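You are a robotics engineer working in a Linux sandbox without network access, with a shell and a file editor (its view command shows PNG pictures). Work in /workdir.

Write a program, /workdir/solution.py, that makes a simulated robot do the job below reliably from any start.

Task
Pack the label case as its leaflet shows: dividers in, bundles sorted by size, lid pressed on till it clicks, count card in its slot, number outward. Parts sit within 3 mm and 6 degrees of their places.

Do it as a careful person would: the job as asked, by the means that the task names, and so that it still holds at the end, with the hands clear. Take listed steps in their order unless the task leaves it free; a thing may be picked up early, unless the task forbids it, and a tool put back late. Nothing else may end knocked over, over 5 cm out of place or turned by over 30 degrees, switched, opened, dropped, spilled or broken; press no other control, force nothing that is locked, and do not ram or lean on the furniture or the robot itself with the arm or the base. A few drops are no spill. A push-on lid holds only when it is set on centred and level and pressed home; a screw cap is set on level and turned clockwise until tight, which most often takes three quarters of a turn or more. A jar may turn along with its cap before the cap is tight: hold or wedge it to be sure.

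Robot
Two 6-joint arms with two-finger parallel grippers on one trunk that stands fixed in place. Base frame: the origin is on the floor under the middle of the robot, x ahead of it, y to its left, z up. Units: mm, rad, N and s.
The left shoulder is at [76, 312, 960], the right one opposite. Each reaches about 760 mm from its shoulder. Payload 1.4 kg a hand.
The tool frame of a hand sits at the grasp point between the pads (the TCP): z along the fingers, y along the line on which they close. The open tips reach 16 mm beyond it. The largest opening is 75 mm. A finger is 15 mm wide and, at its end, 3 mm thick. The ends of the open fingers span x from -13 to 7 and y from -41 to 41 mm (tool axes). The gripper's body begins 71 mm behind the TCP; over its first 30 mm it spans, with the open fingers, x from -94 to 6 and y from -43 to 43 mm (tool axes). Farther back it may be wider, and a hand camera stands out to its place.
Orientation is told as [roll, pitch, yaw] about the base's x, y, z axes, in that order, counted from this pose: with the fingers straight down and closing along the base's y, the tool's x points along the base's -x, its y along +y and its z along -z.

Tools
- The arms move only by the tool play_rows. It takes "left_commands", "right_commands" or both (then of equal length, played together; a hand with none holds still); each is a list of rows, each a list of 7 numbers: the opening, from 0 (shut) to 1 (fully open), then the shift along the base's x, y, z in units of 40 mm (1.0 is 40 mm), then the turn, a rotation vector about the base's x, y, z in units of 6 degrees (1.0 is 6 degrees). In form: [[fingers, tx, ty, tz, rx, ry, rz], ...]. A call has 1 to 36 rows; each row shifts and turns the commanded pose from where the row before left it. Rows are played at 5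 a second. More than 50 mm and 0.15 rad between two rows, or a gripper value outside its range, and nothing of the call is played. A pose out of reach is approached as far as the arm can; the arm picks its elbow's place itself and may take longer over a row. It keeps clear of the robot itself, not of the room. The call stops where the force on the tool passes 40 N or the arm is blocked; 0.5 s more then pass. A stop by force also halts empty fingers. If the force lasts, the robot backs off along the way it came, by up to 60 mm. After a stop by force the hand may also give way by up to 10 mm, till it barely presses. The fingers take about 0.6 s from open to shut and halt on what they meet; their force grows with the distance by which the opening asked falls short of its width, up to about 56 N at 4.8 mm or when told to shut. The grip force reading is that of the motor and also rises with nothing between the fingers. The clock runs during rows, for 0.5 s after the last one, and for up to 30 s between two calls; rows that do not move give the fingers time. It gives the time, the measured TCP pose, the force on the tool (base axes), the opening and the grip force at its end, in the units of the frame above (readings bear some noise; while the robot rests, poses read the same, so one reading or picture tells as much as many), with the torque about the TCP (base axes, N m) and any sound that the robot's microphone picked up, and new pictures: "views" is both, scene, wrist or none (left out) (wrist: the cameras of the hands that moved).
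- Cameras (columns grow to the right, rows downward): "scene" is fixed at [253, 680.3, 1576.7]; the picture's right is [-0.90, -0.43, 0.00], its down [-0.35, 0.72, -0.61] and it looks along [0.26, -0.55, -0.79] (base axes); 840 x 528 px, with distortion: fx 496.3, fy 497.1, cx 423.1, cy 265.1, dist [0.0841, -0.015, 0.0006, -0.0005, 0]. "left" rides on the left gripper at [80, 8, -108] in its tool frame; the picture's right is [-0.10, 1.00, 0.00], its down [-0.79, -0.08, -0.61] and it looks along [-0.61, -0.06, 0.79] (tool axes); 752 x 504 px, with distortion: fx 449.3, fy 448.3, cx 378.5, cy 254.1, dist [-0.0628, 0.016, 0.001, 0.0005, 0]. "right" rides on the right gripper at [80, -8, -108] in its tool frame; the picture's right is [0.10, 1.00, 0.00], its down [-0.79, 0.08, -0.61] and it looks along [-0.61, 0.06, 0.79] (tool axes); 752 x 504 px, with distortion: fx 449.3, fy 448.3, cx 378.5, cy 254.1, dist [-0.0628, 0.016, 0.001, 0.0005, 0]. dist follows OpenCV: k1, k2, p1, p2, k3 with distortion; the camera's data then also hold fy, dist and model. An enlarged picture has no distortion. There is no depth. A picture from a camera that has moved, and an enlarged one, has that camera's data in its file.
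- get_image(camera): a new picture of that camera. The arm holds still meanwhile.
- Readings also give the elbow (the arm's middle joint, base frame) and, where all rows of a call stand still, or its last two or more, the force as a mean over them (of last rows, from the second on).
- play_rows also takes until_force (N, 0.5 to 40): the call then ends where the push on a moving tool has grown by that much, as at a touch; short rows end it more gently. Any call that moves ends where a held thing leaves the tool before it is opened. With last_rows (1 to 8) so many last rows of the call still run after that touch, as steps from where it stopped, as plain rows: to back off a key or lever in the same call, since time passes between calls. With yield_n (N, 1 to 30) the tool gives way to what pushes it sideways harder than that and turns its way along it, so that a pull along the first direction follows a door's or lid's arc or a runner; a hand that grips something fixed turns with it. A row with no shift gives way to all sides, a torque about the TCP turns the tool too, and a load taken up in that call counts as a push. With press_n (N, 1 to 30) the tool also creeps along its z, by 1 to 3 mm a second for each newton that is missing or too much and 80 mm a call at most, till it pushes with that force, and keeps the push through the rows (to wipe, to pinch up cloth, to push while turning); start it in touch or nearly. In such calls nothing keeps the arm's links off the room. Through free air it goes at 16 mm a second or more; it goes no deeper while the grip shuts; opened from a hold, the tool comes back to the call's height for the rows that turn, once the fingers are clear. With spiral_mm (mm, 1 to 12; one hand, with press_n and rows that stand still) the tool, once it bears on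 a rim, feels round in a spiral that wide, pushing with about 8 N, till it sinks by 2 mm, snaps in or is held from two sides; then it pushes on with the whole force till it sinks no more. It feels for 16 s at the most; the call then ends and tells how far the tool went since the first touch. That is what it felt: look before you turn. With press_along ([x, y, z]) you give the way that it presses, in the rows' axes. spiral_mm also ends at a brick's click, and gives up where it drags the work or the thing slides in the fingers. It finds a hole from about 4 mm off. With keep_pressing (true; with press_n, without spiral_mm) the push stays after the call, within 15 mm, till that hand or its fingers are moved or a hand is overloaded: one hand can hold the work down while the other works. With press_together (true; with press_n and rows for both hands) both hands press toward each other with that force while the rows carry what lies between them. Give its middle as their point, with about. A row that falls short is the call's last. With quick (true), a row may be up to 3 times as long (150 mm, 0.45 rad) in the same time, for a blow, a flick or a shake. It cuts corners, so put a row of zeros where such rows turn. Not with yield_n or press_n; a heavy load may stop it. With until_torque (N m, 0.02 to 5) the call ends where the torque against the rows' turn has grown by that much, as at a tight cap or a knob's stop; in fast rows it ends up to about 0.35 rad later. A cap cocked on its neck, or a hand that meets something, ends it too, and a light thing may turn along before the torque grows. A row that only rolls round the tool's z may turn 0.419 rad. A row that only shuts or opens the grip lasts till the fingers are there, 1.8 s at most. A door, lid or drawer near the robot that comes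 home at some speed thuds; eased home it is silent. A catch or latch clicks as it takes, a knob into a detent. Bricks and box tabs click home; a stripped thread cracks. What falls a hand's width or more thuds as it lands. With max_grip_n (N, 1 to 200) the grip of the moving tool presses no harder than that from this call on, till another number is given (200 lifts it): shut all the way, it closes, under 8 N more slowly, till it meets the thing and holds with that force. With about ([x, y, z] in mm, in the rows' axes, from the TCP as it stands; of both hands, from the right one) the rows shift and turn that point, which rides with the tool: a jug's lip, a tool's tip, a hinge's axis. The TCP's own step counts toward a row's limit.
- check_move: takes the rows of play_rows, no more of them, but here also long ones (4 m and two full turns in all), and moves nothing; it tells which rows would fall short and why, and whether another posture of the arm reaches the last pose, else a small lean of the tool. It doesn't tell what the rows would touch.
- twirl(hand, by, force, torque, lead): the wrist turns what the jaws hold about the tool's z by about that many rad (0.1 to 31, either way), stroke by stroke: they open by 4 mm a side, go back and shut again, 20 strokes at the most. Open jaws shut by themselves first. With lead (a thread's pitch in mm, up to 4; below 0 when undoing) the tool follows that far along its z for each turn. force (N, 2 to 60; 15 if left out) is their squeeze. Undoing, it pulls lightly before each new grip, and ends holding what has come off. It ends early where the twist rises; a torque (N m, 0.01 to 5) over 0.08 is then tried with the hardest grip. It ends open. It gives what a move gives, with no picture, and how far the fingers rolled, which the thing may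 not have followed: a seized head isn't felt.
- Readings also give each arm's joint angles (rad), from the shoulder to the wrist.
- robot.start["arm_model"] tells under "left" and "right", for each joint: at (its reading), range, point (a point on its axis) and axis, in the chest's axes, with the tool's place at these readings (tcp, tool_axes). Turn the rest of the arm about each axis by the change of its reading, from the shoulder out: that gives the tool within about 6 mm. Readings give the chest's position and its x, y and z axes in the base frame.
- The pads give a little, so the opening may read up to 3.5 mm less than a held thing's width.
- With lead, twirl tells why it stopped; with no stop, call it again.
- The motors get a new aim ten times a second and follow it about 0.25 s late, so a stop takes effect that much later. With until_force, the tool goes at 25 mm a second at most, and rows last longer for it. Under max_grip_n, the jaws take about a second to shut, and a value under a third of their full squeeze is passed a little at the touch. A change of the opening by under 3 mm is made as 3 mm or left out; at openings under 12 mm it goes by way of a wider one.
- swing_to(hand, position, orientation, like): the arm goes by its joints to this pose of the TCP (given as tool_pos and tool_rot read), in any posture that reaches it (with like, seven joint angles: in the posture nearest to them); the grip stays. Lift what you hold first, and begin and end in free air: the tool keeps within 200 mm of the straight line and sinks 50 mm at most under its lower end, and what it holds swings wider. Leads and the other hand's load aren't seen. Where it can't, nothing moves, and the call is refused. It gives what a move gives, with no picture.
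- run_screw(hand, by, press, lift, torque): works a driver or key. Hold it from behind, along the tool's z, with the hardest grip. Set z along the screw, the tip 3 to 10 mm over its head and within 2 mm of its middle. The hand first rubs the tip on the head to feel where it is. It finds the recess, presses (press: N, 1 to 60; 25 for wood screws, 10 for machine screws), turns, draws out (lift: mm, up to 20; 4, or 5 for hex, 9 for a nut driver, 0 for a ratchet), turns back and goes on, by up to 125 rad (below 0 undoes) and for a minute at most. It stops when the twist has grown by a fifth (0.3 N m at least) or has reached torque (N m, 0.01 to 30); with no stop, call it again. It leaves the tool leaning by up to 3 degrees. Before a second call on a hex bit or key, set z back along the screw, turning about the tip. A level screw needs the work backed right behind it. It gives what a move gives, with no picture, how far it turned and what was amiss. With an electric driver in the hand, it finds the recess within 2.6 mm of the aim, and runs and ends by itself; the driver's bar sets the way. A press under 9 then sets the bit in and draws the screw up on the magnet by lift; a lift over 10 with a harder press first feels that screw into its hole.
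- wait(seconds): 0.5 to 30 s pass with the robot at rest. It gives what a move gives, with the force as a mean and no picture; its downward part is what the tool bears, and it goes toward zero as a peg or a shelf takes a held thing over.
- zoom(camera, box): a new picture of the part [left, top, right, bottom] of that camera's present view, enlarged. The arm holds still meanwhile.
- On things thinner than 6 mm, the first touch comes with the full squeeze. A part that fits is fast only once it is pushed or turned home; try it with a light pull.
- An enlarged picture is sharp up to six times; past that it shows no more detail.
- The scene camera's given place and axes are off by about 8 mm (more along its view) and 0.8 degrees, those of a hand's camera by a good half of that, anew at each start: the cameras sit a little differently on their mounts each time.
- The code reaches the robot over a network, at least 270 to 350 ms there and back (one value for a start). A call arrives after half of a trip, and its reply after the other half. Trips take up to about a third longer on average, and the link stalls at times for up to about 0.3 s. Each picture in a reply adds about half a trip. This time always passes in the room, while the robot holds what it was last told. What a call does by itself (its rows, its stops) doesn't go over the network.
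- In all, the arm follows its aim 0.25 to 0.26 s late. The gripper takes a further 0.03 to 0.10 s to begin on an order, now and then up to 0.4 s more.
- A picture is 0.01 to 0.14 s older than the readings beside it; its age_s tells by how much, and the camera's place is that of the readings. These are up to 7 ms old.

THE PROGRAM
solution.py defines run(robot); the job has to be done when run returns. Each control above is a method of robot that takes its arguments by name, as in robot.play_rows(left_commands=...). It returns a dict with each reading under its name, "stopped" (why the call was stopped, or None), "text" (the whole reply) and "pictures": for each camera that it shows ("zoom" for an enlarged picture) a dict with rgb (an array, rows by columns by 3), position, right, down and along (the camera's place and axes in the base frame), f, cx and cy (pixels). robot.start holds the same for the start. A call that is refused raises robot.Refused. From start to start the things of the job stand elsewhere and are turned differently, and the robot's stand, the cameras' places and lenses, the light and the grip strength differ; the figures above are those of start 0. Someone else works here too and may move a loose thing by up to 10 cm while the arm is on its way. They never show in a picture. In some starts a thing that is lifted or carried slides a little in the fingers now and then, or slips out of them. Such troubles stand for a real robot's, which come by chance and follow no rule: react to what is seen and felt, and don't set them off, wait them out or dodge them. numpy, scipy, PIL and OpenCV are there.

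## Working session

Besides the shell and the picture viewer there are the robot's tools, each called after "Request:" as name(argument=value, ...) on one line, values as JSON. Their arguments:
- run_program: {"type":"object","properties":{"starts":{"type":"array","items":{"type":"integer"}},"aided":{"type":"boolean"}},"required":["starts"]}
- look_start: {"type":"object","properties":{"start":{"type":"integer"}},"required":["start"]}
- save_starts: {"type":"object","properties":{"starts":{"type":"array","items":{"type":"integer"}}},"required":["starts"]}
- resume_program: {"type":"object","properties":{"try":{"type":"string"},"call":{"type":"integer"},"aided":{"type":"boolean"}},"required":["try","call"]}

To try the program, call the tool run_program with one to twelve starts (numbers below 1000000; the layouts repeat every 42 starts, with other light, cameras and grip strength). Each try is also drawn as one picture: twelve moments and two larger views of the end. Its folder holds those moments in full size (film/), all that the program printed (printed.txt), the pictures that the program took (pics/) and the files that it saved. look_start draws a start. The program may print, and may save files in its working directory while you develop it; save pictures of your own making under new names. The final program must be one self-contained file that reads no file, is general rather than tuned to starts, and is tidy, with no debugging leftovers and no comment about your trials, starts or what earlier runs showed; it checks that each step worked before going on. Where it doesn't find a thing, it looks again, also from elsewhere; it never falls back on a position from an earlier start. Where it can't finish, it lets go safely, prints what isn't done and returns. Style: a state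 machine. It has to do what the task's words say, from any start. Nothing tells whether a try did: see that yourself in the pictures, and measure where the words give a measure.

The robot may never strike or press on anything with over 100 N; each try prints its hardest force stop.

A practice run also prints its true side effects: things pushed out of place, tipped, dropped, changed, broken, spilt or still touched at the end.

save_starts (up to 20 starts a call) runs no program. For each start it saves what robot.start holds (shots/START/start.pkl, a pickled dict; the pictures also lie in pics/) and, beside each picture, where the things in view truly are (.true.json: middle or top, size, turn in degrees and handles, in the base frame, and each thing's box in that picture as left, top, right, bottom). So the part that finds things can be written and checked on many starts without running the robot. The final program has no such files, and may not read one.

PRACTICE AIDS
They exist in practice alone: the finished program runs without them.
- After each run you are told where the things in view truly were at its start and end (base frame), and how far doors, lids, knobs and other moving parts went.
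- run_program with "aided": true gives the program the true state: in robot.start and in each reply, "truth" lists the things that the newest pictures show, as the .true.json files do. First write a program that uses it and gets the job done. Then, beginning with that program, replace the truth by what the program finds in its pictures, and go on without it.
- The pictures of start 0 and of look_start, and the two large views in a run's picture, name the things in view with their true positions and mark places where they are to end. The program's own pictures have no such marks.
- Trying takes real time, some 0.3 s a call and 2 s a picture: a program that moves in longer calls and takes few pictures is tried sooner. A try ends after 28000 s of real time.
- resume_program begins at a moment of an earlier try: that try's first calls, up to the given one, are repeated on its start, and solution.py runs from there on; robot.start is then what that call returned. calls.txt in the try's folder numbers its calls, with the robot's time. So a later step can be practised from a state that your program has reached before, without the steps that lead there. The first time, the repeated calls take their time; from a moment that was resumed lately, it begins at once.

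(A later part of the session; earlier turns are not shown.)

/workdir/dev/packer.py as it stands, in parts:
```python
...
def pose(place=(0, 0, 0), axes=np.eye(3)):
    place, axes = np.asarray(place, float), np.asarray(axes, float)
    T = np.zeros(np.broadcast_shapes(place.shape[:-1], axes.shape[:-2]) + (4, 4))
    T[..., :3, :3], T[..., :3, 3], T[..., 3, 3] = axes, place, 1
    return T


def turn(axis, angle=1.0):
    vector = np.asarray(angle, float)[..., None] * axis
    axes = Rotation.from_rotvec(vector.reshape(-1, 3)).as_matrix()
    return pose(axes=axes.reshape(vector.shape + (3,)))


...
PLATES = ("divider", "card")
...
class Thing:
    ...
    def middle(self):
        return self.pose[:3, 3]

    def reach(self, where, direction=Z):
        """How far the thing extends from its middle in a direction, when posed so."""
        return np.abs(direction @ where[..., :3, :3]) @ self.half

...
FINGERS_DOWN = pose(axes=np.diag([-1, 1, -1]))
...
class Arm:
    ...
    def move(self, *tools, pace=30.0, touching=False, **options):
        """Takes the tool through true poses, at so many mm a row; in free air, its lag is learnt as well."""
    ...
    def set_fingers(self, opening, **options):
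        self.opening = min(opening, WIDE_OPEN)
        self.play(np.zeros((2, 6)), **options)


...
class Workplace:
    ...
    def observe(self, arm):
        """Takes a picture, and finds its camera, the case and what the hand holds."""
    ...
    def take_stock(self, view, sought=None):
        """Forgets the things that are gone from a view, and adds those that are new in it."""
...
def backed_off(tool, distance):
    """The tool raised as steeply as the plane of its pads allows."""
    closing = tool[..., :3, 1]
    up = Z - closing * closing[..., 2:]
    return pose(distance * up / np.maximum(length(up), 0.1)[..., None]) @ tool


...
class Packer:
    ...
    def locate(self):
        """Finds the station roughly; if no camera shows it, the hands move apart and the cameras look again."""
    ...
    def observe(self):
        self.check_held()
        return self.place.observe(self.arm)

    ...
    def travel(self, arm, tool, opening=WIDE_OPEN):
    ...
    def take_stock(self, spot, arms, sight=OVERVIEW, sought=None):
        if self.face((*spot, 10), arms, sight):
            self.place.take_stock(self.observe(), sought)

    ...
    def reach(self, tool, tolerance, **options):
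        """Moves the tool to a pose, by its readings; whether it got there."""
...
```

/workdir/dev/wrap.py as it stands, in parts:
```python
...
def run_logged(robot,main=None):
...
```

```bash
cd /workdir && cat dev/src/60_planning.py
```

```text
# ----------------------------------------------------------------------------------- planning

TIP_CORNERS = np.array([[6, 0, 15.5], [-5.2, 0, 15.2]])
PAD, PAD_TO_CAMERA = np.array([0.4, 0, 11]), np.array([0.56, 0, -0.83])
# For each kind: how far its top is gripped, and how far above its place it may be let go.
GRIP_DEPTH = dict.fromkeys(SIZES, 7.0) | dict(divider=9.0, card=13.0, lid=13.0, case=7.0)
RELEASE_HEIGHT = dict.fromkeys(SIZES, 11.0) | dict(divider=6.0, card=4.0, lid=0.0)
# Where things with a handle are taken: the middle of its top, and its width.
HANDLES = dict(lid=((0, 0, 35.6), 56.0), case=((0, 141.8, RIM), 3.25))
RELAY_COST, FAIR_COST, EASY_REACH = 3.0, 5.5, 620.0

Plan = namedtuple("Plan", "arm thing grip approach width gap target deed cost")


@functools.lru_cache
def hand_points(opening):
    """Points on the fingers, the body and the camera of a hand, in its tool axes."""
    points = []
    for z, count in ((15.5, 4), (10, 3), (4, 3), (-3, 3), (-12, 4), (-24, 4), (-38, 5), (-55, 5)):
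        thickness = np.interp(z, FINGER[:5, 2], FINGER[:5, 1])
        across = np.linspace(-5.2 - 0.9 * (15.5 - z), 6, count)
        sides = [s * min(opening / 2 + t, 46) for s in (-1, 1) for t in (0, thickness)]
        points += itertools.product(across, sides, [z])
    points += itertools.product((-94, -70, -45, 6), np.linspace(-43, 43, 7), [-71])
    return np.r_[points + [(65, 0, -114), (40, 0, -120)], HAND_BULK]


def surroundings(robot_frame):
    """Boxes to keep out of: the feet of the arms, and the bench away from the board."""
    own = [box("case", (-20, 120), (y - 70, y + 70), (0, 1100)) for y in (-300, 300)]
    bench = [box("case", (205, 500), (-700, 700), (BENCH, 300)), box("case", (-160, 205), (-700, -362), (BENCH, 50)),
             box("case", (-300, 205), (-700, -420), (BENCH, 90)), box("case", (-300, 205), (400, 700), (BENCH, 110))]
    return [b._replace(pose=robot_frame @ b.pose) for b in own] + bench


class Relief:
    """A height map of boxes, grown by several margins, for telling how much room a pose leaves."""
    MARGINS, ORIGIN = (12, 7, 4, 2, 1), np.array([-700, -700])

    def __init__(self, boxes):
        heights, self.layers = np.full((1050, 1400), BENCH, np.float32), {}
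        for corners in sorted((apply(b.pose, CORNERS * b.half) for b in boxes), key=lambda c: c[:, 2].max()):
            cells = (corners[:, :2] - self.ORIGIN)[:, ::-1].round().astype(np.int32)
            cv2.fillConvexPoly(heights, cv2.convexHull(cells), float(corners[:, 2].max()))
        for margin in range(1, max(self.MARGINS) + 1):
            heights = cv2.dilate(heights, cv2.getStructuringElement((cv2.MORPH_RECT, cv2.MORPH_CROSS)[margin % 2], (3, 3)))
            if margin in self.MARGINS:
                self.layers[margin] = heights + margin

    def cells(self, points):
        index = np.moveaxis((points[..., :2] - self.ORIGIN + 0.5).astype(int), -1, 0)
        return np.ravel_multi_index(index, self.layers[1].shape, mode="clip")

    def lift(self, poses, points):
        """For each pose, how far it has to rise for the points to keep the widest margin."""
        placed = apply(poses, points)
        return np.maximum((self.layers[max(self.MARGINS)].ravel()[self.cells(placed)] - placed[..., 2]).max(1), 0)

    def room(self, poses, points):
        """For each pose, the widest margin that the points keep when carried there."""
        found = np.zeros(len(poses))
        for part in np.array_split(np.arange(len(poses)), 1 + len(poses) // 2000):
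            placed = apply(poses[part], points)
            cells, z = self.cells(placed), placed[..., 2]
            for margin in self.MARGINS:
                clear = (z > self.layers[margin].ravel()[cells]).all(1)
                found[part[clear]] = margin
                part, cells, z = part[~clear], cells[~clear], z[~clear]
        return found

    def free_spots(self, count):
        """The middles of the widest empty patches of the board."""
        distance = cv2.distanceTransform((np.abs(self.layers[1] - 1) < 0.5).astype(np.uint8), cv2.DIST_L2, 5)
        for _ in range(count):
            _, widest, _, at = cv2.minMaxLoc(distance)
            if widest > 27:
                cv2.circle(distance, at, 55, 0, -1)
                yield self.ORIGIN + at[::-1]


@functools.lru_cache
def grips_on(kind):
    """The grips to choose from: tool poses in the thing's axes, widths, and whether each can serve to pack it."""
    half, flips = Thing(kind, None).half, turn(Z, [0, np.pi])[:, None]
    top, width = HANDLES.get(kind, (half * Z, 2 * half[1]))
    ways = [(np.eye(4), width, True)] + [(turn(Z, np.pi / 2), 2 * half[0], False)] * (kind == "divider")
    found = []
    for way, width, final in ways:
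        tools = (flips @ way @ turn(Y, np.radians(np.arange(-54, 46, 3))) @ FINGERS_DOWN @ pose(-PAD)).reshape(-1, 4, 4)
        tools[:, 2, 3] -= GRIP_DEPTH[kind] + apply(tools, TIP_CORNERS)[..., 2].min(1)
        found += [(tool, width, final) for tool in pose(top) @ tools]
    if kind in SIZES:
        for way, width in ((turn(Z, np.pi / 2), 2 * half[0]), (np.eye(4), 2 * half[1]), (turn(X, np.pi / 2), 2 * half[2])):
            tools = way @ flips @ turn(Y, np.radians(np.arange(0, 360, 10))) @ FINGERS_DOWN @ pose(-PAD - 3 * Z)
            found += [(tool, width, False) for tool in tools.reshape(-1, 4, 4)]
    return tuple(map(np.array, zip(*found)))


def backed_off(tool, distance):
    """The tool raised as steeply as the plane of its pads allows."""
    closing = tool[..., :3, 1]
    up = Z - closing * closing[..., 2:]
    return pose(distance * up / np.maximum(length(up), 0.1)[..., None]) @ tool


class Planner:
    """Chooses grips, set-down places, viewpoints and paths among the things as they now lie."""

    def __init__(self, place, arms, without=(), shunned=()):
        self.place, self.arms, self.shunned = place, arms, shunned
        boxes = [b._replace(pose=t.pose @ b.pose) for t in place.others() if t not in without for b in SHAPES[t.kind]]
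        self.relief = Relief(boxes + surroundings(place.robot.pose))

    def strain(self, arm, tools, openings):
        """How awkward each tool pose is for an arm: leaning, near a joint's limit, hemmed in, or like one that failed."""
        shape, tools = tools.shape[:-2], tools.reshape(-1, 4, 4)
        openings, costs = np.broadcast_to(openings, shape).ravel(), np.full(len(tools), np.inf)
        index = np.flatnonzero((tools[:, 2, 2] < -0.55) & (np.abs(tools[:, 2, 1]) < 0.65))
        if len(index):
            leeway = np.minimum(arm.leeway(tools[index]), arm.leeway(backed_off(tools[index], 35)))
            index, leeway = index[leeway > 0.06], leeway[leeway > 0.06]
            costs[index] = np.arccos(np.minimum(-tools[index, 2, 2], 1)) ** 2 + 3 * np.maximum(0.25 - leeway, 0)
        for opening in np.unique(openings[index]):
            same = index[openings[index] == opening]
            room = np.minimum(*(self.relief.room(backed_off(tools[same], up), hand_points(opening)) for up in (0, 12)))
            costs[same] += np.where(room > 0, 1.5 / np.maximum(room, 1), np.inf)
        for tool in self.shunned:
            costs += 2 * (np.abs(tools - tool) < (0.2, 0.2, 0.2, 20)).all((1, 2))
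        return costs.reshape(shape)

    def picks(self, arm, thing, poses):
        """For each pose and grip: the least cost of picking up, with the tool pose and finger gap that give it."""
        grips, widths, _ = grips_on(thing.kind)
        may_tip = thing.kind in PLATES or thing.kind in SIZES and len(poses) == 1
        skews = (0, -0.1, 0.1, -0.2, 0.2, -0.28, 0.28) if may_tip else (0,)
        pivot, axes = pose((thing.half[2] - GRIP_DEPTH[thing.kind] / 2) * Z), np.cross(grips[:, :3, 1], Z)
        ways = [(skew, gap, pivot @ turn(skew * axes) @ inverse(pivot) @ grips) for skew in skews for gap in (7.0, 3.5)]
        costs = np.array([self.strain(arm, poses[:, None] @ tools, widths + 2 * gap) + 60 * skew ** 2 + 2 / gap
                          for skew, gap, tools in ways])
        return costs.min(0), costs.argmin(0), ways

    def puts(self, arm, thing, poses, final):
        """For each pose and grip: the least cost of setting down, with the pose in which the thing is let go."""
        grips, widths, packs = grips_on(thing.kind)
        thin = thing.kind in PLATES
        tips = np.array((0, -0.07, 0.07, -0.14, 0.14) if thin else (0,) if final else (0, -0.25, 0.25, -0.5, 0.5))
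        if thin:
            foot = pose(-thing.half[2] * Z)
            targets = poses @ (foot @ turn(X, tips) @ inverse(foot))[:, None]
        else:
            targets = poses @ turn(X, tips)[:, None]
            targets[..., 2, 3] += thing.reach(targets) - thing.reach(poses)
        tools = pose(final * RELEASE_HEIGHT[thing.kind] * Z) @ targets[:, :, None] @ grips
        costs = self.strain(arm, tools, np.maximum(widths + 5, 13)) + ((200 if thin else 4) * tips ** 2)[:, None, None]
        costs += (thin + final) * 2 * np.maximum(0.6 - tools[..., 2, :3] @ PAD_TO_CAMERA, 0)
        costs[..., final & ~packs] = np.inf
        return costs.min(0), targets[costs.argmin(0), np.arange(len(poses))[:, None]]

    def resting_places(self, thing):
        """The poses in which a thing could be set down on its way: plates in an empty holder or slot, bundles on the board."""
        if thing.kind in PLATES:
            stands = [pose((*middle, thing.half[2])) @ turn(Z, np.pi / 2) for middle, kind in HOLDERS.items()
                      if thing.kind in (kind, "card")]
            stands += [self.place.case.pose @ STEPS[1].goal] * (thing.kind == "divider")
            return np.array([stand @ turned for stand in stands if not self.place.taken(stand) for turned in turn(Z, [0, np.pi])])
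        upright = thing.pose[2, 2] > 0.75
        spots = list(self.relief.free_spots(12 if upright else 6)) * (thing.kind != "lid")
        turns = turn(Z, np.radians(np.arange(0, 360, 20)))[:, None] @ turn(X, [0] if upright else [0, np.pi / 2, -np.pi / 2])
        return np.array([pose((*spot, thing.reach(turned))) @ turned for spot in spots for turned in turns.reshape(-1, 4, 4)])

    def transfer(self, thing, step, relays):
        """The first move of the cheapest way to pack a thing, setting it down on the way if relays is set."""
        grips, widths, _ = grips_on(thing.kind)
        goals = self.place.case.pose @ step.goal @ thing.twins()
        rests = self.resting_places(thing) if relays else []
        ahead = {arm: self.puts(arm, thing, goals, True) for arm in self.arms}
        if len(rests):
            packing, setting = ahead, {arm: self.puts(arm, thing, rests, False) for arm in self.arms}
            taking = {arm: self.picks(arm, thing, rests)[0] for arm in self.arms}
            for _ in range(2):
                onward = RELAY_COST + np.min([(taking[arm] + ahead[arm][0].min(0)).min(1) for arm in self.arms], 0)
                ahead = {arm: (np.r_[packing[arm][0], setting[arm][0] + onward[:, None]],
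                               np.r_[packing[arm][1], setting[arm][1]]) for arm in self.arms}
        plans = []
        for arm, (costs, targets) in ahead.items():
            picking, chosen, ways = self.picks(arm, thing, thing.pose[None])
            node, grip = np.unravel_index((picking + costs).argmin(), costs.shape)
            _, gap, tools = ways[chosen[0, grip]]
            final = node < len(goals)
            target = (inverse(self.place.case.pose) if final else np.eye(4)) @ targets[node, grip]
            plans.append(Plan(arm, thing, grips[grip], tools[grip], widths[grip], gap, target, "pack" if final else "relay",
                              picking[0, grip] + costs[node, grip]))
        return min(plans, key=lambda plan: plan.cost)

    def slide(self, thing, body, poses, costs):
        """The cheapest plan for sliding a body to one of several poses, by a thing that is part of it."""
        outline, steps = body.outline() * (1, 1, 0) + (10 - body.middle[2]) * Z, difference(poses, body.pose)
        for share in (0.25, 0.5, 0.75, 1):
            costs = np.where(self.relief.room(nudged(body.pose, share * steps), outline) >= 2, costs, np.inf)
        grips, widths, _ = grips_on(thing.kind)
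        targets, plans = poses @ inverse(body.pose) @ thing.pose, []
        for arm in self.arms:
            picking, chosen, ways = self.picks(arm, thing, thing.pose[None])
            total = picking + self.strain(arm, targets[:, None] @ grips, widths + 14) + costs[:, None]
            node, grip = np.unravel_index(total.argmin(), total.shape)
            plans.append(Plan(arm, thing, grips[grip], grips[grip], widths[grip], ways[chosen[0, grip]][1], targets[node],
                              "slide", total[node, grip]))
        return min(plans, key=lambda plan: plan.cost)

    def stretch(self, cases):
        """How far beyond its easy reach the arm beside the holders would find the farther divider's place."""
        return np.maximum(length((apply(cases, DIVIDER_Y[0] * Y) - self.arms[0].stand[:3, 3])[..., :2]) - EASY_REACH, 0)

    def lid_aside(self, lid):
        """A plan for making way for the case, with the lid's handle out of the line of sight to the dividers."""
        poses = pose([(x, y, 0) for x in range(-39, 1, 3) for y in range(-90, 1, 10)]) @ lid.pose
        return self.slide(lid, lid, poses, poses[:, 0, 3] / 5 + np.abs(poses[:, 1, 3] + 30) / 20)

    def case_nearer(self):
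        poses = pose([(x, y, 0) for x in range(-81, 1, 3) for y in range(0, 61, 10)])
        return self.slide(self.place.case, self.place.case, poses, self.stretch(pose(25 * X) @ poses) / 5 + length(poses[:, :2, 3]) / 50)

    def case_for_card(self, lid, card):
        """A plan for putting the closed case where the card's slot is easy to reach."""
        spots = list(itertools.product(range(-120, 1, 30), range(-30, 61, 30), [0]))
        turns = np.radians([-20, -10, 0, 10])
        poses = (pose(spots)[:, None] @ turn(Z, turns)).reshape(-1, 4, 4)
        costs = np.min([(self.picks(arm, card, card.pose[None])[0] + self.puts(arm, card, poses @ STEPS[-1].goal, True)[0]).min(1)
                        for arm in self.arms], 0)
        return self.slide(lid, self.place.case, poses, np.minimum(costs, 20) + length(poses[:, :2, 3]) / 300 + np.abs(poses[:, 0, 1]))

    def case_home(self, lid):
        poses = pose(np.arange(-30, 1, 10)[:, None] * X)
        return self.slide(lid, self.place.case, poses, length(poses[:, :2, 3]) / 40)

    def viewpoint(self, arms, spot, sight, distance=290):
        """An arm and a tool pose that show a spot above the fingertips, as nearly along sight as can be."""
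        turns = turn(Z, np.radians(np.arange(-105, 106, 15)))[:, None] @ turn(Y, np.radians(np.arange(-35, 31, 5)))
        found = []
        for arm in arms:
            ahead = arm.mount[:3, :3] @ [0, -0.25, 0.968]
            tools = pose(spot) @ turns.reshape(-1, 4, 4) @ FINGERS_DOWN @ pose(-arm.mount[:3, 3] - distance * ahead)
            costs = self.strain(arm, tools, WIDE_OPEN) - 6 * tools[:, :3, :3] @ ahead @ sight / length(sight) - tools[:, 1, 1]
            found.append((costs.min(), arm, tools[costs.argmin()]))
        cost, arm, tool = min(found, key=lambda f: f[0])
        return (arm, tool) if np.isfinite(cost) else None

    def path(self, arm, goal):
        """Tool poses that lead up, across and down to a goal, as low as leaves enough room."""
        points, held = hand_points(round(max(arm.width, arm.opening))), self.place.held
        if held:
            points = np.r_[points, apply(self.place.in_hand, held.outline())]
        ends, found = arm.joints_for(np.array([arm.tool, goal])), []
        count = 3 + int(max(np.ptp(ends, axis=0).max() / 0.12, length(goal[:3, 3] - arm.tool[:3, 3]) / 30))
        shares = np.linspace(0, 1, 3 * count - 2)
        for ahead in (0, 40, -40, 90):
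            tools = arm.tool_for(np.linspace(*ends, len(shares)))
            tools[:, 0, 3] += ahead * np.sin(np.pi * shares)
            tools[:, 2, 3] = np.linspace(arm.tool[2, 3], goal[2, 3], len(shares))
            for _ in range(3):
                lifts = np.pad(self.relief.lift(arm.within_reach(tools), points), 5)
                heights = tools[:, 2, 3] + np.lib.stride_tricks.sliding_window_view(lifts, 11).max(1)
                tools[:, 2, 3] = np.minimum(np.maximum.accumulate(heights), np.maximum.accumulate(heights[::-1])[::-1])
            tools = arm.within_reach(tools)
            cost = tools[:, 2, 3].max() + abs(ahead) / 4 + 50 * self.relief.lift(tools, points).max()
            found.append((cost - 2000 * min(arm.leeway(tools).min(), 0), tools[::3]))
        return [*min(found, key=lambda f: f[0])[1], goal]
```

```bash
cd /workdir && cat dev/src/70_packer.py
```

```text
# ------------------------------------------------------------------------------ state machine

SURVEY_SPOTS = dict(left=[(-15, 190), (-200, 210), (-190, 30)], right=[(-40, -130), (-70, -270), (-205, -240), (-200, -50)])
GRIP_FORCE = dict.fromkeys(SIZES, 35) | dict(divider=200, card=200, lid=200, case=200)
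LIGHT_GRIP, PRESS_FORCE = 12, 26
PECKS = [(0, 0, 0), (-1.5, 0, 0), (1.5, 0, 0), (0, -1.2, 0), (0, 1.2, 0), (-3, 0, 0), (3, 0, 0)]
# From this height above its place, a thing is past all that it could land on.
HOME_FROM = dict.fromkeys(SIZES, 9.0) | dict(divider=7.5, card=5.0, lid=4.0)
OVERVIEW = 0.25 * X - Z
TRIES_PER_STEP = 14


class Unfinished(Exception):
    """The job can't be carried on."""


class Slipped(Exception):
    """What the hand held has left it."""


class Blocked(Exception):
    """The arm was stopped on its way, or the case is not where it should be."""


class Packer:
    """Each state is a method that returns the next state."""

    def __init__(self, robot):
        self.robot, self.place = robot, Workplace()
        self.arms = [Arm(robot, "left"), Arm(robot, "right")]
        self.arm = self.step = self.plan = self.lost_at = self.taken_from = None
        self.packed, self.tries, self.pecks = [None] * len(STEPS), [0] * len(STEPS), 0
        self.unsurveyed = [(arm, spot) for arm in self.arms[::-1] for spot in SURVEY_SPOTS[arm.side]]
        self.chores = {0: [self.make_way, self.fetch_case], len(STEPS) - 2: [self.inspect],
                       len(STEPS) - 1: [self.present_slot], len(STEPS): [self.return_case, self.inspect]}
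        self.parked, self.shunned = set(), []

    def run(self):
        state = self.locate
        try:
            while state:
                try:
                    state = state()
                except Slipped:
                    state = self.recover
                except Blocked:
                    state = self.retry if self.place.held else self.back_away
        except (Unfinished, self.robot.Refused) as trouble:
            print("Stopped:", trouble)
        self.finish()

    # States.

    def locate(self):
        """Finds the station roughly; if no camera shows it, the hands move apart and the cameras look again."""
        pictures = self.robot.start["pictures"]
        for _ in range(3):
            for view in [View(pictures["scene"])] + [arm.view_of(pictures[arm.side]) for arm in self.arms]:
                view.pose = pose(-BOARD_HEIGHT * Z) @ view.pose
                found = find_case(view, "station")
                if found:
                    for arm in self.arms:
                        arm.stand = inverse(pose(BOARD_HEIGHT * Z) @ found[0]) @ arm.foot
                    self.place.robot.pose = self.arms[0].robot_frame
                    return self.survey
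            for arm in self.arms:
                arm.move(pose((25, 60 * arm.outward, 0)) @ arm.tool)
            pictures = {name: self.robot.get_image(camera=name)["pictures"][name] for name in pictures}
        raise Unfinished("the case is not to be seen")

    def survey(self):
        arm, spot = self.unsurveyed.pop(0)
        self.take_stock(spot, [arm])
        return self.choose

    def choose(self):
        """Plans the next move towards the first step that isn't done, after any chore that comes before it."""
        index = (self.packed + [None]).index(None)
        if self.unsurveyed:
            return self.survey
        if self.chores.get(index):
            return self.chores[index].pop(0)
        if index == len(STEPS):
            return None
        self.step, self.tries[index] = STEPS[index], self.tries[index] + 1
        if self.tries[index] > TRIES_PER_STEP:
            raise Unfinished(f"too many tries at the {self.step.kind}")
        loose = self.loose(self.step.kind)
        loose = [t for t in loose if self.place.in_case(t)] or loose
        for relays in (False, True):
            plans = [self.planner(t).transfer(t, self.step, relays) for t in loose]
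            self.plan = min(plans, key=lambda plan: plan.cost, default=None)
            if self.plan and self.plan.cost < (np.inf if relays else FAIR_COST):
                return self.read_print
        return self.search

    def make_way(self):
        lid = next(iter(self.loose("lid")), None)
        planner = self.planner(lid)
        return self.undertake(planner.lid_aside(lid)) if lid and planner.stretch(self.place.case.pose) > 25 else self.choose

    def fetch_case(self):
        planner = self.planner(self.place.case)
        return self.undertake(planner.case_nearer()) if planner.stretch(self.place.case.pose) > 5 else self.choose

    def present_slot(self):
        place, card = self.place, next(iter(self.loose("card")), None)
        if not card or self.planner(card).transfer(card, STEPS[-1], False).cost < 3.5:
            return self.choose
        return self.undertake(self.planner(place.case, card, *self.packed).case_for_card(self.packed[-2], card))

    def return_case(self):
        away = difference(self.place.case.pose, pose())
        if length(away[:3]) < 35 and length(away[3:]) < 0.25:
            return self.choose
        return self.undertake(self.planner(self.place.case, *self.packed).case_home(self.packed[-2]))

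    def search(self):
        spots, kind = sum(SURVEY_SPOTS.values(), []), STEPS[self.packed.index(None)].kind
        if self.lost_at is not None:
            kind, spot = self.lost_at
            spots = [spot] + sorted(spots, key=lambda other: length(other - spot))
        self.lost_at, slant = None, 0.4 * Y * (sum(self.tries) % 3 - 1)
        for spot in spots:
            self.take_stock(spot, self.arms, OVERVIEW + slant, kind)
            if not self.place.lacks(kind):
                break
        return self.choose

    def read_print(self):
        """A bundle that lies on its side is looked at aslant, to tell which way to roll it."""
        thing = self.plan.thing
        if thing.kind not in SIZES or thing.print_seen or abs(thing.pose[2, 2]) > 0.75:
            return self.approach
        for side in (1, -1):
            if not thing.print_seen and self.face(thing.middle, self.arms, side * thing.pose[:3, 2] - Z, 230):
                self.place.find_again(self.observe(), thing)
        thing.print_seen = True
        return self.choose

    def approach(self):
        plan, thing, place = self.plan, self.plan.thing, self.place
        planned = thing.pose
        self.travel(plan.arm, backed_off(planned @ plan.approach, 30), plan.width + 2 * plan.gap)
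        view = self.observe()
        if thing is not place.case and not thing.packed and place.find_again(view, thing) is False:
            return self.miss(thing, thing.middle)
        change = difference(thing.pose, planned)
        unchanged = length(change[:3]) < 6 and length(change[3:]) < 0.15 and not place.add_patches(view)
        return self.grasp if unchanged else self.choose

    def grasp(self):
        plan, thing, arm, place = self.plan, self.plan.thing, self.arm, self.place
        tool = thing.pose @ plan.approach
        if not (self.reach(backed_off(tool, 22), 2.5) and self.reach(tool, 1.5, until_force=15)):
            self.shunned.append(tool)
            return self.back_away
        by_edges = thing.kind in PLATES and plan.width > 10
        askew = length(difference(plan.grip, plan.approach)[3:]) > 0.15
        arm.set_fingers(0, max_grip_n=LIGHT_GRIP if by_edges or askew else GRIP_FORCE[thing.kind])
        if not max(plan.width - 4, 0.5) < arm.width < plan.width + 2.5 + 2 * askew:
            arm.set_fingers(max(arm.width, plan.width) + 2 * plan.gap)
            self.shunned.append(tool)
            return self.back_away
        if plan.deed == "slide":
            return self.slide
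        off = difference(inverse(arm.tool) @ thing.pose, inverse(plan.approach)) * (1, 0, 1, 0, 1, 0)
        place.held, place.as_gripped, self.taken_from = thing, nudged(inverse(plan.grip), off), thing.pose
        place.in_hand, self.pecks = place.as_gripped, 0
        arm.move(backed_off(arm.tool, 18), pace=4 if askew else 6)
        if askew and not by_edges:
            arm.set_fingers(0, max_grip_n=GRIP_FORCE[thing.kind])
        return self.carry

    def slide(self):
        arm, thing, place = self.arm, self.plan.thing, self.place
        start = arm.tool
        self.reach(self.plan.target @ inverse(thing.pose) @ start, 2.5)
        change = levelled(arm.tool @ inverse(start))
        self.let_go()
        if thing is place.case or thing.packed:
            place.move_case(change @ place.case.pose, start[:3, 3])
        else:
            thing.pose = change @ thing.pose
        self.take_stock(thing.middle[:2], [arm])
        return self.choose

    def carry(self):
        place, plan = self.place, self.plan
        self.check_held()
        self.travel(self.arm, self.aim(32 * Z))
        view = self.observe()
        if plan.deed == "pack":
            return self.insert
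        crowded = plan.deed == "relay" and any(length(t.middle - plan.target[:3, 3]) < 60 for t in place.add_patches(view))
        return self.put_back if crowded else self.set_down

    def set_down(self):
        if self.place.held.kind not in PLATES:
            self.steer(6 * Z, 4.0)
            self.lower(0 * Z)
        elif not (self.steer(16 * Z, 0.8) and self.lower(2 * Z) < 3):
            return self.retry
        return self.release

    def insert(self):
        kind, lean = self.step.kind, (self.plan.target @ self.plan.grip)[:3, 2] * (1, 1, 0)
        peck = self.step.goal[:3, :3] @ PECKS[self.pecks % len(PECKS)] - lean
        if kind in SIZES:
            aside = np.sign(np.diff(BUNDLE_Y[kind])[0]) * 2.0 * Y
            stages = [(30 * Z + aside, 1.3), (21 * Z + aside, 3.0), (17 * Z + peck, 0.9)]
        else:
            stages = dict(divider=[(17 * Z + peck, 0.9)], card=[(15 * Z + peck, 0.8)], lid=[(28 * Z, 2.0), (15 * Z + peck, 1.0)])[kind]
        for offset, tolerance in stages:
            self.steer(offset, tolerance)
        height = self.release_height()
        if height + self.lower(height * Z + peck) > max(height + 1.5, HOME_FROM[kind]):
            return self.retry
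        return self.press if kind == "lid" else self.release

    def retry(self):
        self.pecks += 1
        if self.pecks > len(PECKS) and self.plan.deed == "put back":
            return self.release
        self.arm.move(pose(15 * Z) @ self.arm.tool, pace=6)
        if self.pecks > len(PECKS):
            return self.put_back
        if self.plan.deed == "pack" and not self.place.case_seen and self.face(self.place.case.middle, [self.arm]):
            self.observe()
        return self.carry

    def put_back(self):
        self.shunned.append(self.aim(0 * Z))
        self.plan, self.pecks = self.plan._replace(deed="put back", target=self.taken_from), 0
        return self.carry

    def press(self):
        self.arm.play(np.zeros((15, 6)), press_n=PRESS_FORCE, press_along=[0, 0, -1])
        clicked = "snap" in self.arm.reply.get("heard", "")
        self.arm.command = self.arm.reading
        self.arm.play(np.zeros((2, 6)))
        return self.release if clicked else self.retry

    def release(self):
        thing = self.place.held
        self.let_go()
        if self.plan.deed == "pack":
            thing.pose = self.place.case.pose @ self.step.goal
        else:
            thing.pose = settled(thing, thing.pose, self.place.level_under(thing))
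        return self.verify

    def verify(self):
        thing, step = self.plan.thing, self.step if self.plan.deed == "pack" else None
        if self.examine(thing, step, None if thing.kind in PLATES else self.observe()) is False:
            return self.miss(thing, thing.middle)
        if step and self.seated(thing, step):
            thing.packed, self.packed[self.packed.index(None)] = True, thing
        return self.choose

    def inspect(self):
        """Looks over all that is packed and uncovered; what has come out of place is to be done again."""
        if self.face(self.place.case.middle, self.arms):
            view, covered = self.observe(), len(STEPS) - 2 if self.packed[-2] else 0
            for index, thing in list(enumerate(self.packed))[covered:]:
                if thing and (self.examine(thing, STEPS[index], view) is False or not self.seated(thing, STEPS[index])):
                    thing.packed, self.packed[index] = False, None
        return self.choose

    def back_away(self):
        self.arm.move(backed_off(self.arm.tool, 30), pace=8)
        return self.choose

    def recover(self):
        thing, self.place.held = self.place.held, None
        self.arm.move(backed_off(self.arm.tool, 30), pace=8)
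        return self.miss(thing, self.arm.tool[:3, 3])

    def finish(self):
        if self.place.held:
            self.arm.move(pose(-self.arm.tool[2, 3] * Z) @ self.arm.tool, pace=5, until_force=12)
            self.let_go()
        for arm in self.arms * bool(self.arm):
            self.park(arm)
        left = [step.kind for step, thing in zip(STEPS, self.packed) if thing is None]
        print("Not done: " + ", ".join(left) if left else "The case is packed.")

    # Actions that the states share.

    def planner(self, *without):
        return Planner(self.place, self.arms, (self.place.held, *without), self.shunned)

    def loose(self, kind):
        return [t for t in self.place.things if t.kind == kind and not t.packed]

    def undertake(self, plan):
        self.plan = plan
        return self.approach if np.isfinite(plan.cost) else self.choose

    def miss(self, thing, near):
        self.place.things.remove(thing)
        self.lost_at = thing.kind, near[:2]
        return self.search

    def observe(self):
        self.check_held()
        return self.place.observe(self.arm)

    def check_held(self):
        if self.place.held and self.arm.width < max(self.plan.width - 5, 0.4):
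            raise Slipped

    def park(self, arm):
        if arm not in self.parked:
            aside = arm.robot_frame @ pose((290, 520 * arm.outward, 960)) @ FINGERS_DOWN
            arm.opening = WIDE_OPEN
            arm.move(*self.planner().path(arm, aside), pace=48)
            self.parked.add(arm)

    def travel(self, arm, tool, opening=WIDE_OPEN):
        for other in self.arms:
            if other is not arm:
                self.park(other)
        self.arm, arm.opening = arm, 0 if self.place.held else min(opening, WIDE_OPEN)
        self.parked.discard(arm)
        if not arm.move(*self.planner().path(arm, tool), pace=32 if self.place.held else 48):
            self.check_held()
            raise Blocked

    def face(self, spot, arms, sight=OVERVIEW, distance=290):
        """Takes a hand camera to where it shows a spot; whether there is such a place."""
        found = self.planner().viewpoint(arms, spot, sight, distance)
        if found:
            self.travel(*found)
        return bool(found)

    def take_stock(self, spot, arms, sight=OVERVIEW, sought=None):
        if self.face((*spot, 10), arms, sight):
            self.place.take_stock(self.observe(), sought)

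    def examine(self, thing, step, view):
        """Finds a thing again in a view, and from closer ones until it shows, seated if a step is given."""
        found = view and self.place.find_again(view, thing)
        across = thing.pose[:3, 1] * np.sign(thing.pose[:3, 1] @ (X - self.arm.outward * Y))
        for sight in (across - Z, X - Z, OVERVIEW):
            if found and (not step or self.seated(thing, step)):
                break
            if self.face(thing.middle, [self.arm], sight, 210):
                found = self.place.find_again(self.observe(), thing)
        return found

    def reach(self, tool, tolerance, **options):
        """Moves the tool to a pose, by its readings; whether it got there."""
        for _ in range(4):
            if length(difference(tool, self.arm.tool)[:3]) < tolerance:
                return True
            if not self.arm.move(tool, pace=6, **options):
                return False
        return length(difference(tool, self.arm.tool)[:3]) < 2 * tolerance

    def let_go(self):
        self.arm.set_fingers(max(self.plan.width + 5, 13))
        self.place.held = None
        self.arm.move(backed_off(self.arm.tool, 15), pace=6)
        self.arm.move(backed_off(self.arm.tool, 35), pace=18)

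    def target(self):
        return self.place.case.pose @ self.plan.target if self.plan.deed == "pack" else self.plan.target

    def aim(self, offset):
        """The tool pose that has the held thing at its target plus an offset."""
        return pose(self.place.case.pose[:3, :3] @ offset) @ self.target() @ inverse(self.place.in_hand)

    def steer(self, offset, tolerance):
        """Brings the held thing to its target plus an offset, by sight; whether it got there."""
        held = self.place.held
        corners = CORNERS[CORNERS[:, 2] < 0] * held.half
        for _ in range(5):
            astray = length((self.aim(offset) - self.arm.tool)[:2, 3]) > 20
            if astray or self.plan.deed == "pack" and not self.place.case_seen:
                raise Blocked
            self.arm.move(self.aim(offset), pace=4)
            self.observe()
            miss = apply(held.pose, corners) - apply(self.aim(offset) @ self.place.in_hand, corners)
            if np.abs(miss[:, :2]).max() < tolerance and abs(miss[:, 2].mean()) < 2.5:
                return True
        return False

    def lower(self, offset):
        """Lowers the held thing in short steps towards its target plus an offset; returns how far above that it stops."""
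        arm, goal = self.arm, self.aim(offset)
        for _ in range(12):
            above, lag = arm.tool[2, 3] - goal[2, 3], arm.lag[2]
            if above < 0.7 or lag > 4:
                break
            arm.move(pose((above - lag - np.clip(above, 1, 3)) * Z) @ goal, touching=True)
            self.check_held()
        self.observe()
        return above

    def release_height(self):
        """The least height above its place at which the fingers can open without touching anything."""
        heights = np.linspace(0, RELEASE_HEIGHT[self.step.kind], 12)[2:]
        tools = pose(heights[:, None] * Z) @ self.aim(0 * Z)
        room = self.planner().relief.room(tools, hand_points(max(self.plan.width + 5, 13)))
        return min(heights[room >= 2], default=heights[-1])

    def seated(self, thing, step):
        misses = difference(thing.pose, self.place.case.pose @ step.goal @ thing.twins())
        return length(misses[0, :3]) < 3.2 and length(misses[:, 3:]).min() < 0.11


def run(robot):
    Packer(robot).run()
```

```bash
cd /workdir && cat dev/ed.py dev/live.sh dev/build.sh dev/wrap.py dev/stub.py; cat dev/sh.sh dev/ev.sh dev/seg.sh dev/t4.sh dev/t4.py; ls; ls runs* | tail -30
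```

```text
def sub(f,*pairs):
    import glob
    p=glob.glob(f'/workdir/dev/src/{f}*')[0] if '.' not in f else f'/workdir/dev/{f}'; s=open(p).read()
    for a,b in zip(pairs[::2],pairs[1::2]):
        if isinstance(a,tuple):
            assert s.count(a[0])==1,(a[0],s.count(a[0])); i=s.index(a[0]); j=s.index(a[1],i+1) if a[1] else len(s); s=s[:i]+b+s[j:]
        else:
            assert s.count(a)==1,(a,s.count(a)); s=s.replace(a,b)
    open(p,'w').write(s)
#!/bin/sh
# builds, and freezes a copy for the next batch
sh /workdir/dev/build.sh; mkdir -p /workdir/dev/live; cp /workdir/dev/packer.py /workdir/dev/wrap.py /workdir/dev/live/
cat > /workdir/solution.py <<'F'
import sys,os,importlib.util
os.environ.setdefault('OMP_NUM_THREADS','1'); os.environ.setdefault('OPENBLAS_NUM_THREADS','1'); sys.path.insert(0,'/workdir/dev')
for n in('packer','wrap'):
    s=importlib.util.spec_from_file_location(n,f'/workdir/dev/live/{n}.py'); m=sys.modules[n]=importlib.util.module_from_spec(s); s.loader.exec_module(m)
def run(robot): m.run_logged(robot)
F
#!/bin/sh
cat /workdir/dev/src/*.py > /workdir/dev/packer.py
"""Development wrapper: logs states, calls and snapshots."""
from dbg import *
import contextlib,traceback,warnings
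warnings.filterwarnings('ignore','Gimbal')
KIND={'divider':'divider','count card':'card','case lid':'lid','l label bundle':'red','spare label bundle':'purple','label case':'case',**{k+' label bundle':k for k in SIZES}}
class Proxy:
    def __init__(s,r): s.r=r; s.start=r.start; s.Refused=r.Refused; s.n=0; s.pics={'left':0,'right':0,'scene':0,'zoom':0}; s.truth=None; s.last=None
    def __getattr__(s,name):
        if name.startswith('__') or name=='r': raise AttributeError(name)
        def f(**kw):
            o=getattr(s.r,name)(**kw); s.n+=1
            for c in o.get('pictures',{}): s.pics[c]+=1; s.last=(c,s.pics[c],{k:v for k,v in o['pictures'][c].items() if k!='rgb'}); s.truth=o.get('truth')
            if name=='play_rows':
                h='left' if 'left_commands' in kw else 'right'; rows=np.array(kw[h+'_commands'])
                extra={k:v for k,v in o.items() if not k.startswith(('left','right','chest')) and k not in('text','stopped','clock','truth','pictures')}
                print(f"   #{s.n} t{o['clock']} {h[0]} n{len(rows)} g{rows[0,0]*75:.0f} d",rows[:,1:4].sum(0)*40,'w',o[h+'_grip_width'],o[h+'_grasp_force'],'F',o[h+'_force'],{k:v for k,v in kw.items() if 'comm' not in k} or '',('STOP '+o['stopped']) if o['stopped'] else '',('EXTRA '+str(extra)) if extra else '')
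            return o
        return f
def rv(T): return np.degrees(Rotation.from_matrix(T[:3,:3]).as_euler('xyz'))
def snap(place,arm):
    a=copy.copy(arm); a.robot=None; a.reply=None; return pickle.dumps((place,a))
def run_logged(robot,main=None):
    px=Proxy(robot); log=[]; W=None
    if 'truth' in robot.start:
        c=[t for t in robot.start['truth'] if t['name']=='green work board']
        if c: W=np.array(c[0]['centre'])+[92.6,0,0]
        c=[t for t in robot.start['truth'] if t['name']=='count card']
        if c: W=np.array(c[0]['centre'])+[87.6,-245,-20]
    P=Packer(px); obs=Workplace.observe; t0=time.time()
    def observe(self,arm):
        b=snap(self,arm); v=obs(self,arm); log.append(dict(state=b,pic=px.last,truth=px.truth,W=W,call=px.n,st=cur[0]))
        line=f'  L{len(log)-1} #{px.n} tool {arm.tool[:3,3]} lag {arm.lag[2]:.1f} case {self.case.middle[:2]} {rv(self.case.pose)[2]:.2f} '+' '.join(notes); notes.clear()
        if self.held and P.plan: d=difference(self.held.pose,P.target()); e=difference(self.in_hand,inverse(P.plan.grip)); line+=f' off {d[:3]} {np.degrees(d[3:])} slide {e[:3]} {np.degrees(e[4]):.1f}'+err(self.held)
        print(line); return v
    def err(t):
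        if W is None or not px.truth: return ''
        c=[t.middle-(np.array(u['centre'])-W-(12*Z if t.kind=='lid' else 0)) for u in px.truth if KIND.get(u['name'])==t.kind]
        return f' ERR {min(c,key=length).round(1)}' if c else ''
    notes=[]; cur=['']; fc=packer.fit_camera; ft=packer.fit_thing; fa=Workplace.find_again; ts=Workplace.take_stock; lastfit=[None]
    def fit_camera_(v,l,*a): f=fc(v,l,*a); notes.append(f'{l.kind[0]}{f.share:.2f}/{f.count}'); return f
    fr=Workplace.fit_resting
    def fr_(*a): f=lastfit[0]=fr(*a); return f
    Workplace.fit_resting=fr_
    def fit_thing_(v,k,*a):
        f=ft(v,k,*a)
        if sys._getframe(2).f_code.co_name=='find_held': notes.append(f'h{f.share:.2f}/{f.count}')
        return f
    def find_again_(self,v,t):
        p=t.pose; r=fa(self,v,t); d=difference(t.pose,p)
        if sys._getframe(1).f_code.co_name!='take_stock' or r is False: print(f'  again {t.kind} {r} {lastfit[0].share:.2f}/{lastfit[0].count} at',t.middle,rv(t.pose).round(),'moved',d[:3],np.degrees(d[3:]).round(1),err(t))
        return r
    def take_stock_(self,v,*a):
        old=list(self.things); t=time.process_time(); ts(self,v,*a)
        for t_ in self.things:
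            if t_ not in old: print('  new',t_.kind,t_.middle,rv(t_.pose).round(),t_.print_seen,err(t_))
    packer.fit_camera=fit_camera_; packer.fit_thing=fit_thing_; Workplace.observe=observe; Workplace.find_again=find_again_; Workplace.take_stock=take_stock_
    def wrap(name):
        f=getattr(P,name)
        def g():
            cur[0]=name; print(f'== {name} #{px.n} real {time.time()-t0:.0f} cpu {time.process_time():.0f}',flush=True); r=f()
            if r and r.__name__=='approach':
                p=P.plan; print(f'PLAN step {P.packed.index(None) if None in P.packed else -1} {p.thing.kind} at',p.thing.middle.round(),p.arm.side,'w',p.width,'gap',p.gap,p.deed,'cost %.2f'%p.cost,'grip',rv(p.grip@FINGERS_DOWN).round(),'skew %.0f'%np.degrees(length(difference(p.grip,p.approach)[3:])),'target',p.target[:3,3].round(),rv(p.target).round())
            return r
        g.__name__=name; setattr(P,name,g)
    import inspect,re
    src=inspect.getsource(Packer); 
    for n in re.findall(r'def (\w+)\(self\)',src[src.index('# States.'):src.index('# Actions')]): wrap(n)
    with open('out.txt','w') as f, contextlib.redirect_stdout(f):
        try: (main or Packer.run)(P)
        except Exception: traceback.print_exc(file=f)
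    pickle.dump(log,open('log.pkl','wb')); print(open('out.txt').read().splitlines()[-1][:200],P.tries)
import sys; sys.path.insert(0,'/workdir/dev')
from wrap import run_logged
def run(robot): run_logged(robot)
#!/bin/sh
# compact view of a run log
grep -v '^   #' /workdir/runs/$1/out.txt | grep -v '^== \(carry\|grasp\|approach\|choose\|verify\|insert\|release\)' | sed -E 's/tool \[[^]]*\] //; s/ +/ /g; s/\[ /[/g; s/([0-9]\.[0-9])[0-9]([] ])/\1\2/g' | cut -c1-170
#!/bin/sh
# unusual events of a run
awk '/^  L[0-9]/{l=$1} /^== (retry|search|recover|back_away|finish|inspect|tamp|put_back)|False [01]\.|again .* None|STOP|heard|Stopped|Error|again .* True .*moved/{print l,$0} /^PLAN/{if($3==s)print l,$0; s=$3}' /workdir/runs/$1/out.txt | grep -v 'again .* True' | sed -E 's/ +/ /g; s/\[ /[/g; s/([0-9])\.[0-9]*([] ,])/\1\2/g; s/real [0-9]+ cpu [0-9]+//; s/moved.*ERR/ERR/; s/ target.*//; s/stopped in row//; s/F \[[^]]*\]//' | cut -c1-${2:-125} | uniq -f1
#!/bin/sh
# part of a run log between two looks
sed -n "/^  L$2 /,/^  L$3 /p" /workdir/runs/$1/out.txt | sed -E 's/ +/ /g; s/\[ /[/g; s/ \]/]/g; s/([0-9]\.[0-9])[0-9]([] ])/\1\2/g; s/ real .*//; s/ t[0-9.]+ / /' | cut -c1-${4:-190}
#!/bin/sh
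cd /workdir; echo "$@" | xargs -n 1 -P 2 python3 dev/t4.py
# offline planning on truth layouts
from wrap import *
class R: pass
def world(s):
    r=R(); r.start=pickle.load(open(f'shots/{s}/start.pkl','rb')); C=case_of(s); arms=[Arm(r,h) for h in('left','right')]; w=Workplace()
    for a in arms: a.stand=inverse(C)@a.foot
    w.robot.pose=arms[0].robot_frame
    for t in truth(s):
        k=KIND.get(t['name'])
        if k in(None,'case'): continue
        c=np.array(t['centre'])-C[:3,3]; yaw=np.radians(t['yaw']+dict(card=180).get(k,90)); T=pose(c-11.7*Z*(k=='lid'))@turn(Z,yaw)
        if t['tilt']>60: T=T@turn(X,np.pi/2)
        elif t['tilt']>3:
            ax=-Y if c[0]<-235 and not(c[1]<-312 and c[0]>-250) else X; T=nudged(T,np.r_[0,0,0,ax*np.radians(t['tilt'])])
        w.things.append(Thing(k,T))
    return w,arms
if __name__=='__main__':
  for s in map(int,sys.argv[1:]):
    w,arms=world(s); line=f'{s} {case_of(s)[0,3]-92.6:.0f},{case_of(s)[1,3]:.0f}:'; t0=time.time()
    for step in STEPS:
        def do(p,lab):
            global line
            if not np.isfinite(p.cost): line+=f' [{lab} FAIL]'; return
            line+=f' [{lab} {p.arm.side[0].upper()}{np.degrees(np.arccos(min(1,-(p.target@p.grip)[2,2]))):.0f} {p.target[0,3]:.0f},{p.target[1,3]:.0f},{(rv(p.target)[2]+90)%180-90:.0f}]'
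            if p.thing is w.case or p.thing.packed: w.move_case(p.target@inverse(p.thing.pose)@w.case.pose,Z)
            else: p.thing.pose=p.target
        lid=[t for t in w.things if t.kind=='lid'][0]; card=[t for t in w.things if t.kind=='card'][0]
        if step is STEPS[0]:
            P=Planner(w,arms,[lid])
            if P.stretch(w.case.pose)>25: do(P.lid_aside(lid),'lid')
            P=Planner(w,arms,[w.case])
            if P.stretch(w.case.pose)>5: do(P.case_nearer(),'case')
        if step is STEPS[-1] and not(Planner(w,arms,[card]).transfer(card,step,False).cost<3.5):
            do(Planner(w,arms,[w.case,card]+[t for t in w.things if t.packed]).case_for_card(lid,card),'turn')
        line+=' '+step.kind[:1]+str(len(step.kind))*(step.kind[0]=='x')+'='
        for k in range(4):
            loose=[t for t in w.things if t.kind==step.kind and not t.packed]; goal=w.case.pose@step.goal
            if not loose: line+='none'; w.things.append(Thing(step.kind,goal)); w.things[-1].packed=True; break
            for relays in(False,True):
                p=min((Planner(w,arms,[t]).transfer(t,step,relays) for t in loose),key=lambda p:p.cost)
                if p.cost<5.5: break
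            sk=np.degrees(length(difference(p.grip,p.approach)[3:])); tip=np.degrees(length(difference(p.target,settled(p.thing,p.target,0))[3:]))
            line+=(f'{p.arm.side[0].upper()}{np.degrees(np.arccos(min(1,-(p.target@p.grip)[2,2]))):.0f}'+'e'*int(step.kind=='divider' and p.width>9)+(f's{sk:.0f}' if sk>1 else '')+(f't{tip:.0f}' if tip>1 else '')) if np.isfinite(p.cost) else '#FAIL#'
            if p.deed=='pack' or not np.isfinite(p.cost): p.thing.pose=goal; p.thing.packed=True; break
            p.thing.pose=settled(p.thing,p.target,0)
    if length(w.case.middle)>35: do(Planner(w,arms,[w.case]+[t for t in w.things if t.packed]).case_home(lid),'home')
    print(line,f'{time.time()-t0:.0f}s',flush=True)
dev
pics
runs
shots
solution.py
start0
015_start14
015_start4
015_start6
016_start46
016_start48
016_start51
016_start52
016_start55
016_start56
016_start58
016_start61
017_start49
017_start53
017_start57
017_start60
017_start62
017_start64
017_start65
017_start66
017_start68
017_start69
017_start71
017_start83
018_start14
019_start42
019_start44
019_start47
019_start67
019_start76
019_start95
```

```bash
cd /workdir && cat dev/ex2.py | head -40; cat dev/dbg.py; cat dev/rp.py; cat dev/m2.py; sh dev/ev.sh 019_start47 160 | head -30
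```

```text
from dbg import *
import contextlib
st=Thing('station',pose())
def setup(robot):
    c=[t for t in robot.start['truth'] if t['name']=='count card'][0]['centre']; case=pose([c[0]+87.6,c[1]-245,740])
    A={}
    for h in ('left','right'):
        a=A[h]=Arm(robot,h); a.learn_mount(View(robot.start['pictures'][h])); a.stand=inverse(case)@a.foot
    return A,case
def look(a,others=()):
    o=a.robot.get_image(camera=a.side)
    if a.side+'_tool_pos' in o: a.note(o)
    else: print('no readings in get_image',list(o))
    v=View(o['pictures'][a.side]); v.pose=p0=a.tool@a.mount; v.hide_hand(a.tool,a.width)
    C=a.camera_covariance(); rad=min(70,max(12,3*450*(np.sqrt(np.trace(C[:3,:3]))/200+np.sqrt(np.trace(C[3:,3:])))))
    f=fit_camera(v,st,list(others),4*C,rad)
    if f.share>.5: a.learn(f)
    v.pose=a.tool@a.mount
    print(' look',f'{f.share:.2f}',f.count,difference(f.pose,p0)[:3]); return v
def T(x,y,z,lean=0,yaw=0): return pose([x,y,z])@turn(Z,np.radians(yaw))@turn(Y,-np.radians(lean))@FINGERS_DOWN
def say(a,tag): print(tag,a.reply['clock'],a.tool[:3,3],'F',a.reply[a.side+'_force'],a.reply['stopped'] or '')
import sys,os,pickle,json,glob,time
os.environ.setdefault('OMP_NUM_THREADS','1'); os.environ.setdefault('OPENBLAS_NUM_THREADS','1')
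sys.path.insert(0,'/workdir/dev')
import packer
from packer import *
from mont import mont
from tab import things as truth
np.set_printoptions(precision=2,suppress=True,linewidth=200)
def draw(v,things,scale=1):
    im=cv2.resize(v.image[...,::-1].clip(0,255).astype(np.uint8),None,fx=scale,fy=scale,interpolation=cv2.INTER_CUBIC)
    for t in things:
        S=edge_probes(v,t,[o for o in things if o is not t])
        if S:
            o,sc=edge_matches(v,S,3); good=(sc*np.exp(-.5*(o/.8)**2)).max(1)
            for u,g in zip(S.pixels,good): cv2.circle(im,tuple((((u+.5)*scale-.5)*16).astype(int).tolist()),9,(0,0,255) if g<.15 else (255,255,0),-1,cv2.LINE_AA,4)
    return im
def case_of(s):
    c=[t for t in truth(s%42) if t['name']=='count card'][0]['centre']; return pose([c[0]+87.6,c[1]-245,740])
"""Replays logged looks."""
from wrap import *
def load(run):
    d=glob.glob(f'/workdir/runs/{run}')[0]; L=pickle.load(open(d+'/log.pkl','rb'))
    for e in L: e['dir']=d
    return L
def picture(e):
    c,k,meta=e['pic']; f=sorted(glob.glob(e['dir']+f'/pics/*_{c}.png'),key=lambda f:int(os.path.basename(f).split('_')[0]))[k-(c=='zoom')]
    return dict(meta,rgb=cv2.imread(f)[...,::-1])
class Fake:
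    def __init__(s,e): s.e=e
    def get_image(s,camera): return dict(pictures={camera:picture(s.e)})
def refresh(w):
    for k,v in Workplace().__dict__.items(): w.__dict__.setdefault(k,v)
    for t in w.others():
        keep={k:v for k,v in t.__dict__.items() if k in('print_seen','packed','covariance')}; t.__init__(t.kind,t.pose); t.__dict__.update(keep)
    for k,v in Workplace().__dict__.items(): w.__dict__.setdefault(k,v)
def replay(e):
    w,a=pickle.loads(e['state']); a.robot=Fake(e); refresh(w); v=w.observe(a); return w,a,v
def crop(v,things,centre,half,scale,lines=True):
    im=draw(v,things if lines else [],scale); u=(np.array(centre)*scale).astype(int); h=np.array(half)*scale
    u=np.clip(u,h,np.array(im.shape[1::-1])-h).astype(int); h=h.astype(int); return im[u[1]-h[1]:u[1]+h[1],u[0]-h[0]:u[0]+h[0]]
def true_of(e,kind,near):
    c=[np.array(u['centre'])-e['W']-(12*Z if kind=='lid' else 0) for u in e['truth'] if KIND.get(u['name'])==kind]
    return min(c,key=lambda p:length(p-near)) if c else None
if __name__=='__main__':
    run,mode,*idx=sys.argv[1:]; L=load(run); ims=[]
    if os.path.exists('/workdir/pics/m1.png'): os.remove('/workdir/pics/m1.png')
    for i in map(int,idx):
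        w,a,v=replay(L[i])
        if mode=='f': ims.append(draw(v,w.others(),.85))
        if mode=='r': ims.append(draw(v,[],.85))
        if mode=='c':
            u=v.project(apply(a.tool,[0,0,22])); ims+=[crop(v,w.others(),u,(80,105),2,l) for l in(False,True)]
    mont(ims,2 if mode in 'fr' else 4,'/workdir/pics/m1.png')
# montage of looks from several runs: mode run:idx ...
from rp import *
mode=sys.argv[1]; ims=[]
if os.path.exists('/workdir/pics/m1.png'): os.remove('/workdir/pics/m1.png')
for s in sys.argv[2:]:
    r,i=s.split(':'); w,a,v=replay(load(r.replace('_','_start'))[int(i)])
    if mode=='c': u=v.project(apply(a.tool,[0,0,22])); ims+=[crop(v,w.others(),u,(80,105),2,l) for l in(False,True)]
    else: ims.append(draw(v,w.others() if mode=='f' else [],.8))
mont(ims,4 if mode=='c' else 2,'/workdir/pics/m1.png')
L10 == search #43 
L11 == search #45 
L12 == search #47 
L13 == search #49 
L14 == search #51 
L15 == search #53 
L16 == search #55 
L17 == search #57 
L18 == search #59 
L19 == search #61 
L20 == search #63 
L21 == search #65 
L22 == search #67 
L23 == search #69 
L24 Stopped: too many tries at the divider
L24 == finish #71 
```

```bash
cd /workdir && sh dev/live.sh && cat >> solution.py <<'F'
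from packer import *
def main(P):
    P.locate(); arm=P.arms[0]
    P.take_stock((-15,190),[arm]); P.take_stock((-100,210),[arm])
    things=sorted([t for t in P.place.things if t.kind in PLATES],key=lambda t:t.middle[0])
    for t,force in zip(things,(200,200,12)):
        tool=pose(t.middle+(t.half[2]-9)*Z)@turn(Y,-0.2)@FINGERS_DOWN@pose(-15.5*Z)
        P.travel(arm,backed_off(tool,30),62); P.observe(); P.reach(backed_off(tool,20),1.5); P.reach(tool,1.0,until_force=15)
        arm.set_fingers(0,max_grip_n=force); print(t.kind,force,arm.reply['text']); arm.set_fingers(0); print(arm.width); P.observe()
        arm.set_fingers(62); arm.move(backed_off(arm.tool,40),pace=8); P.observe()
def run(robot): m.run_logged(robot,main)
F
```

```text
(no output)
```

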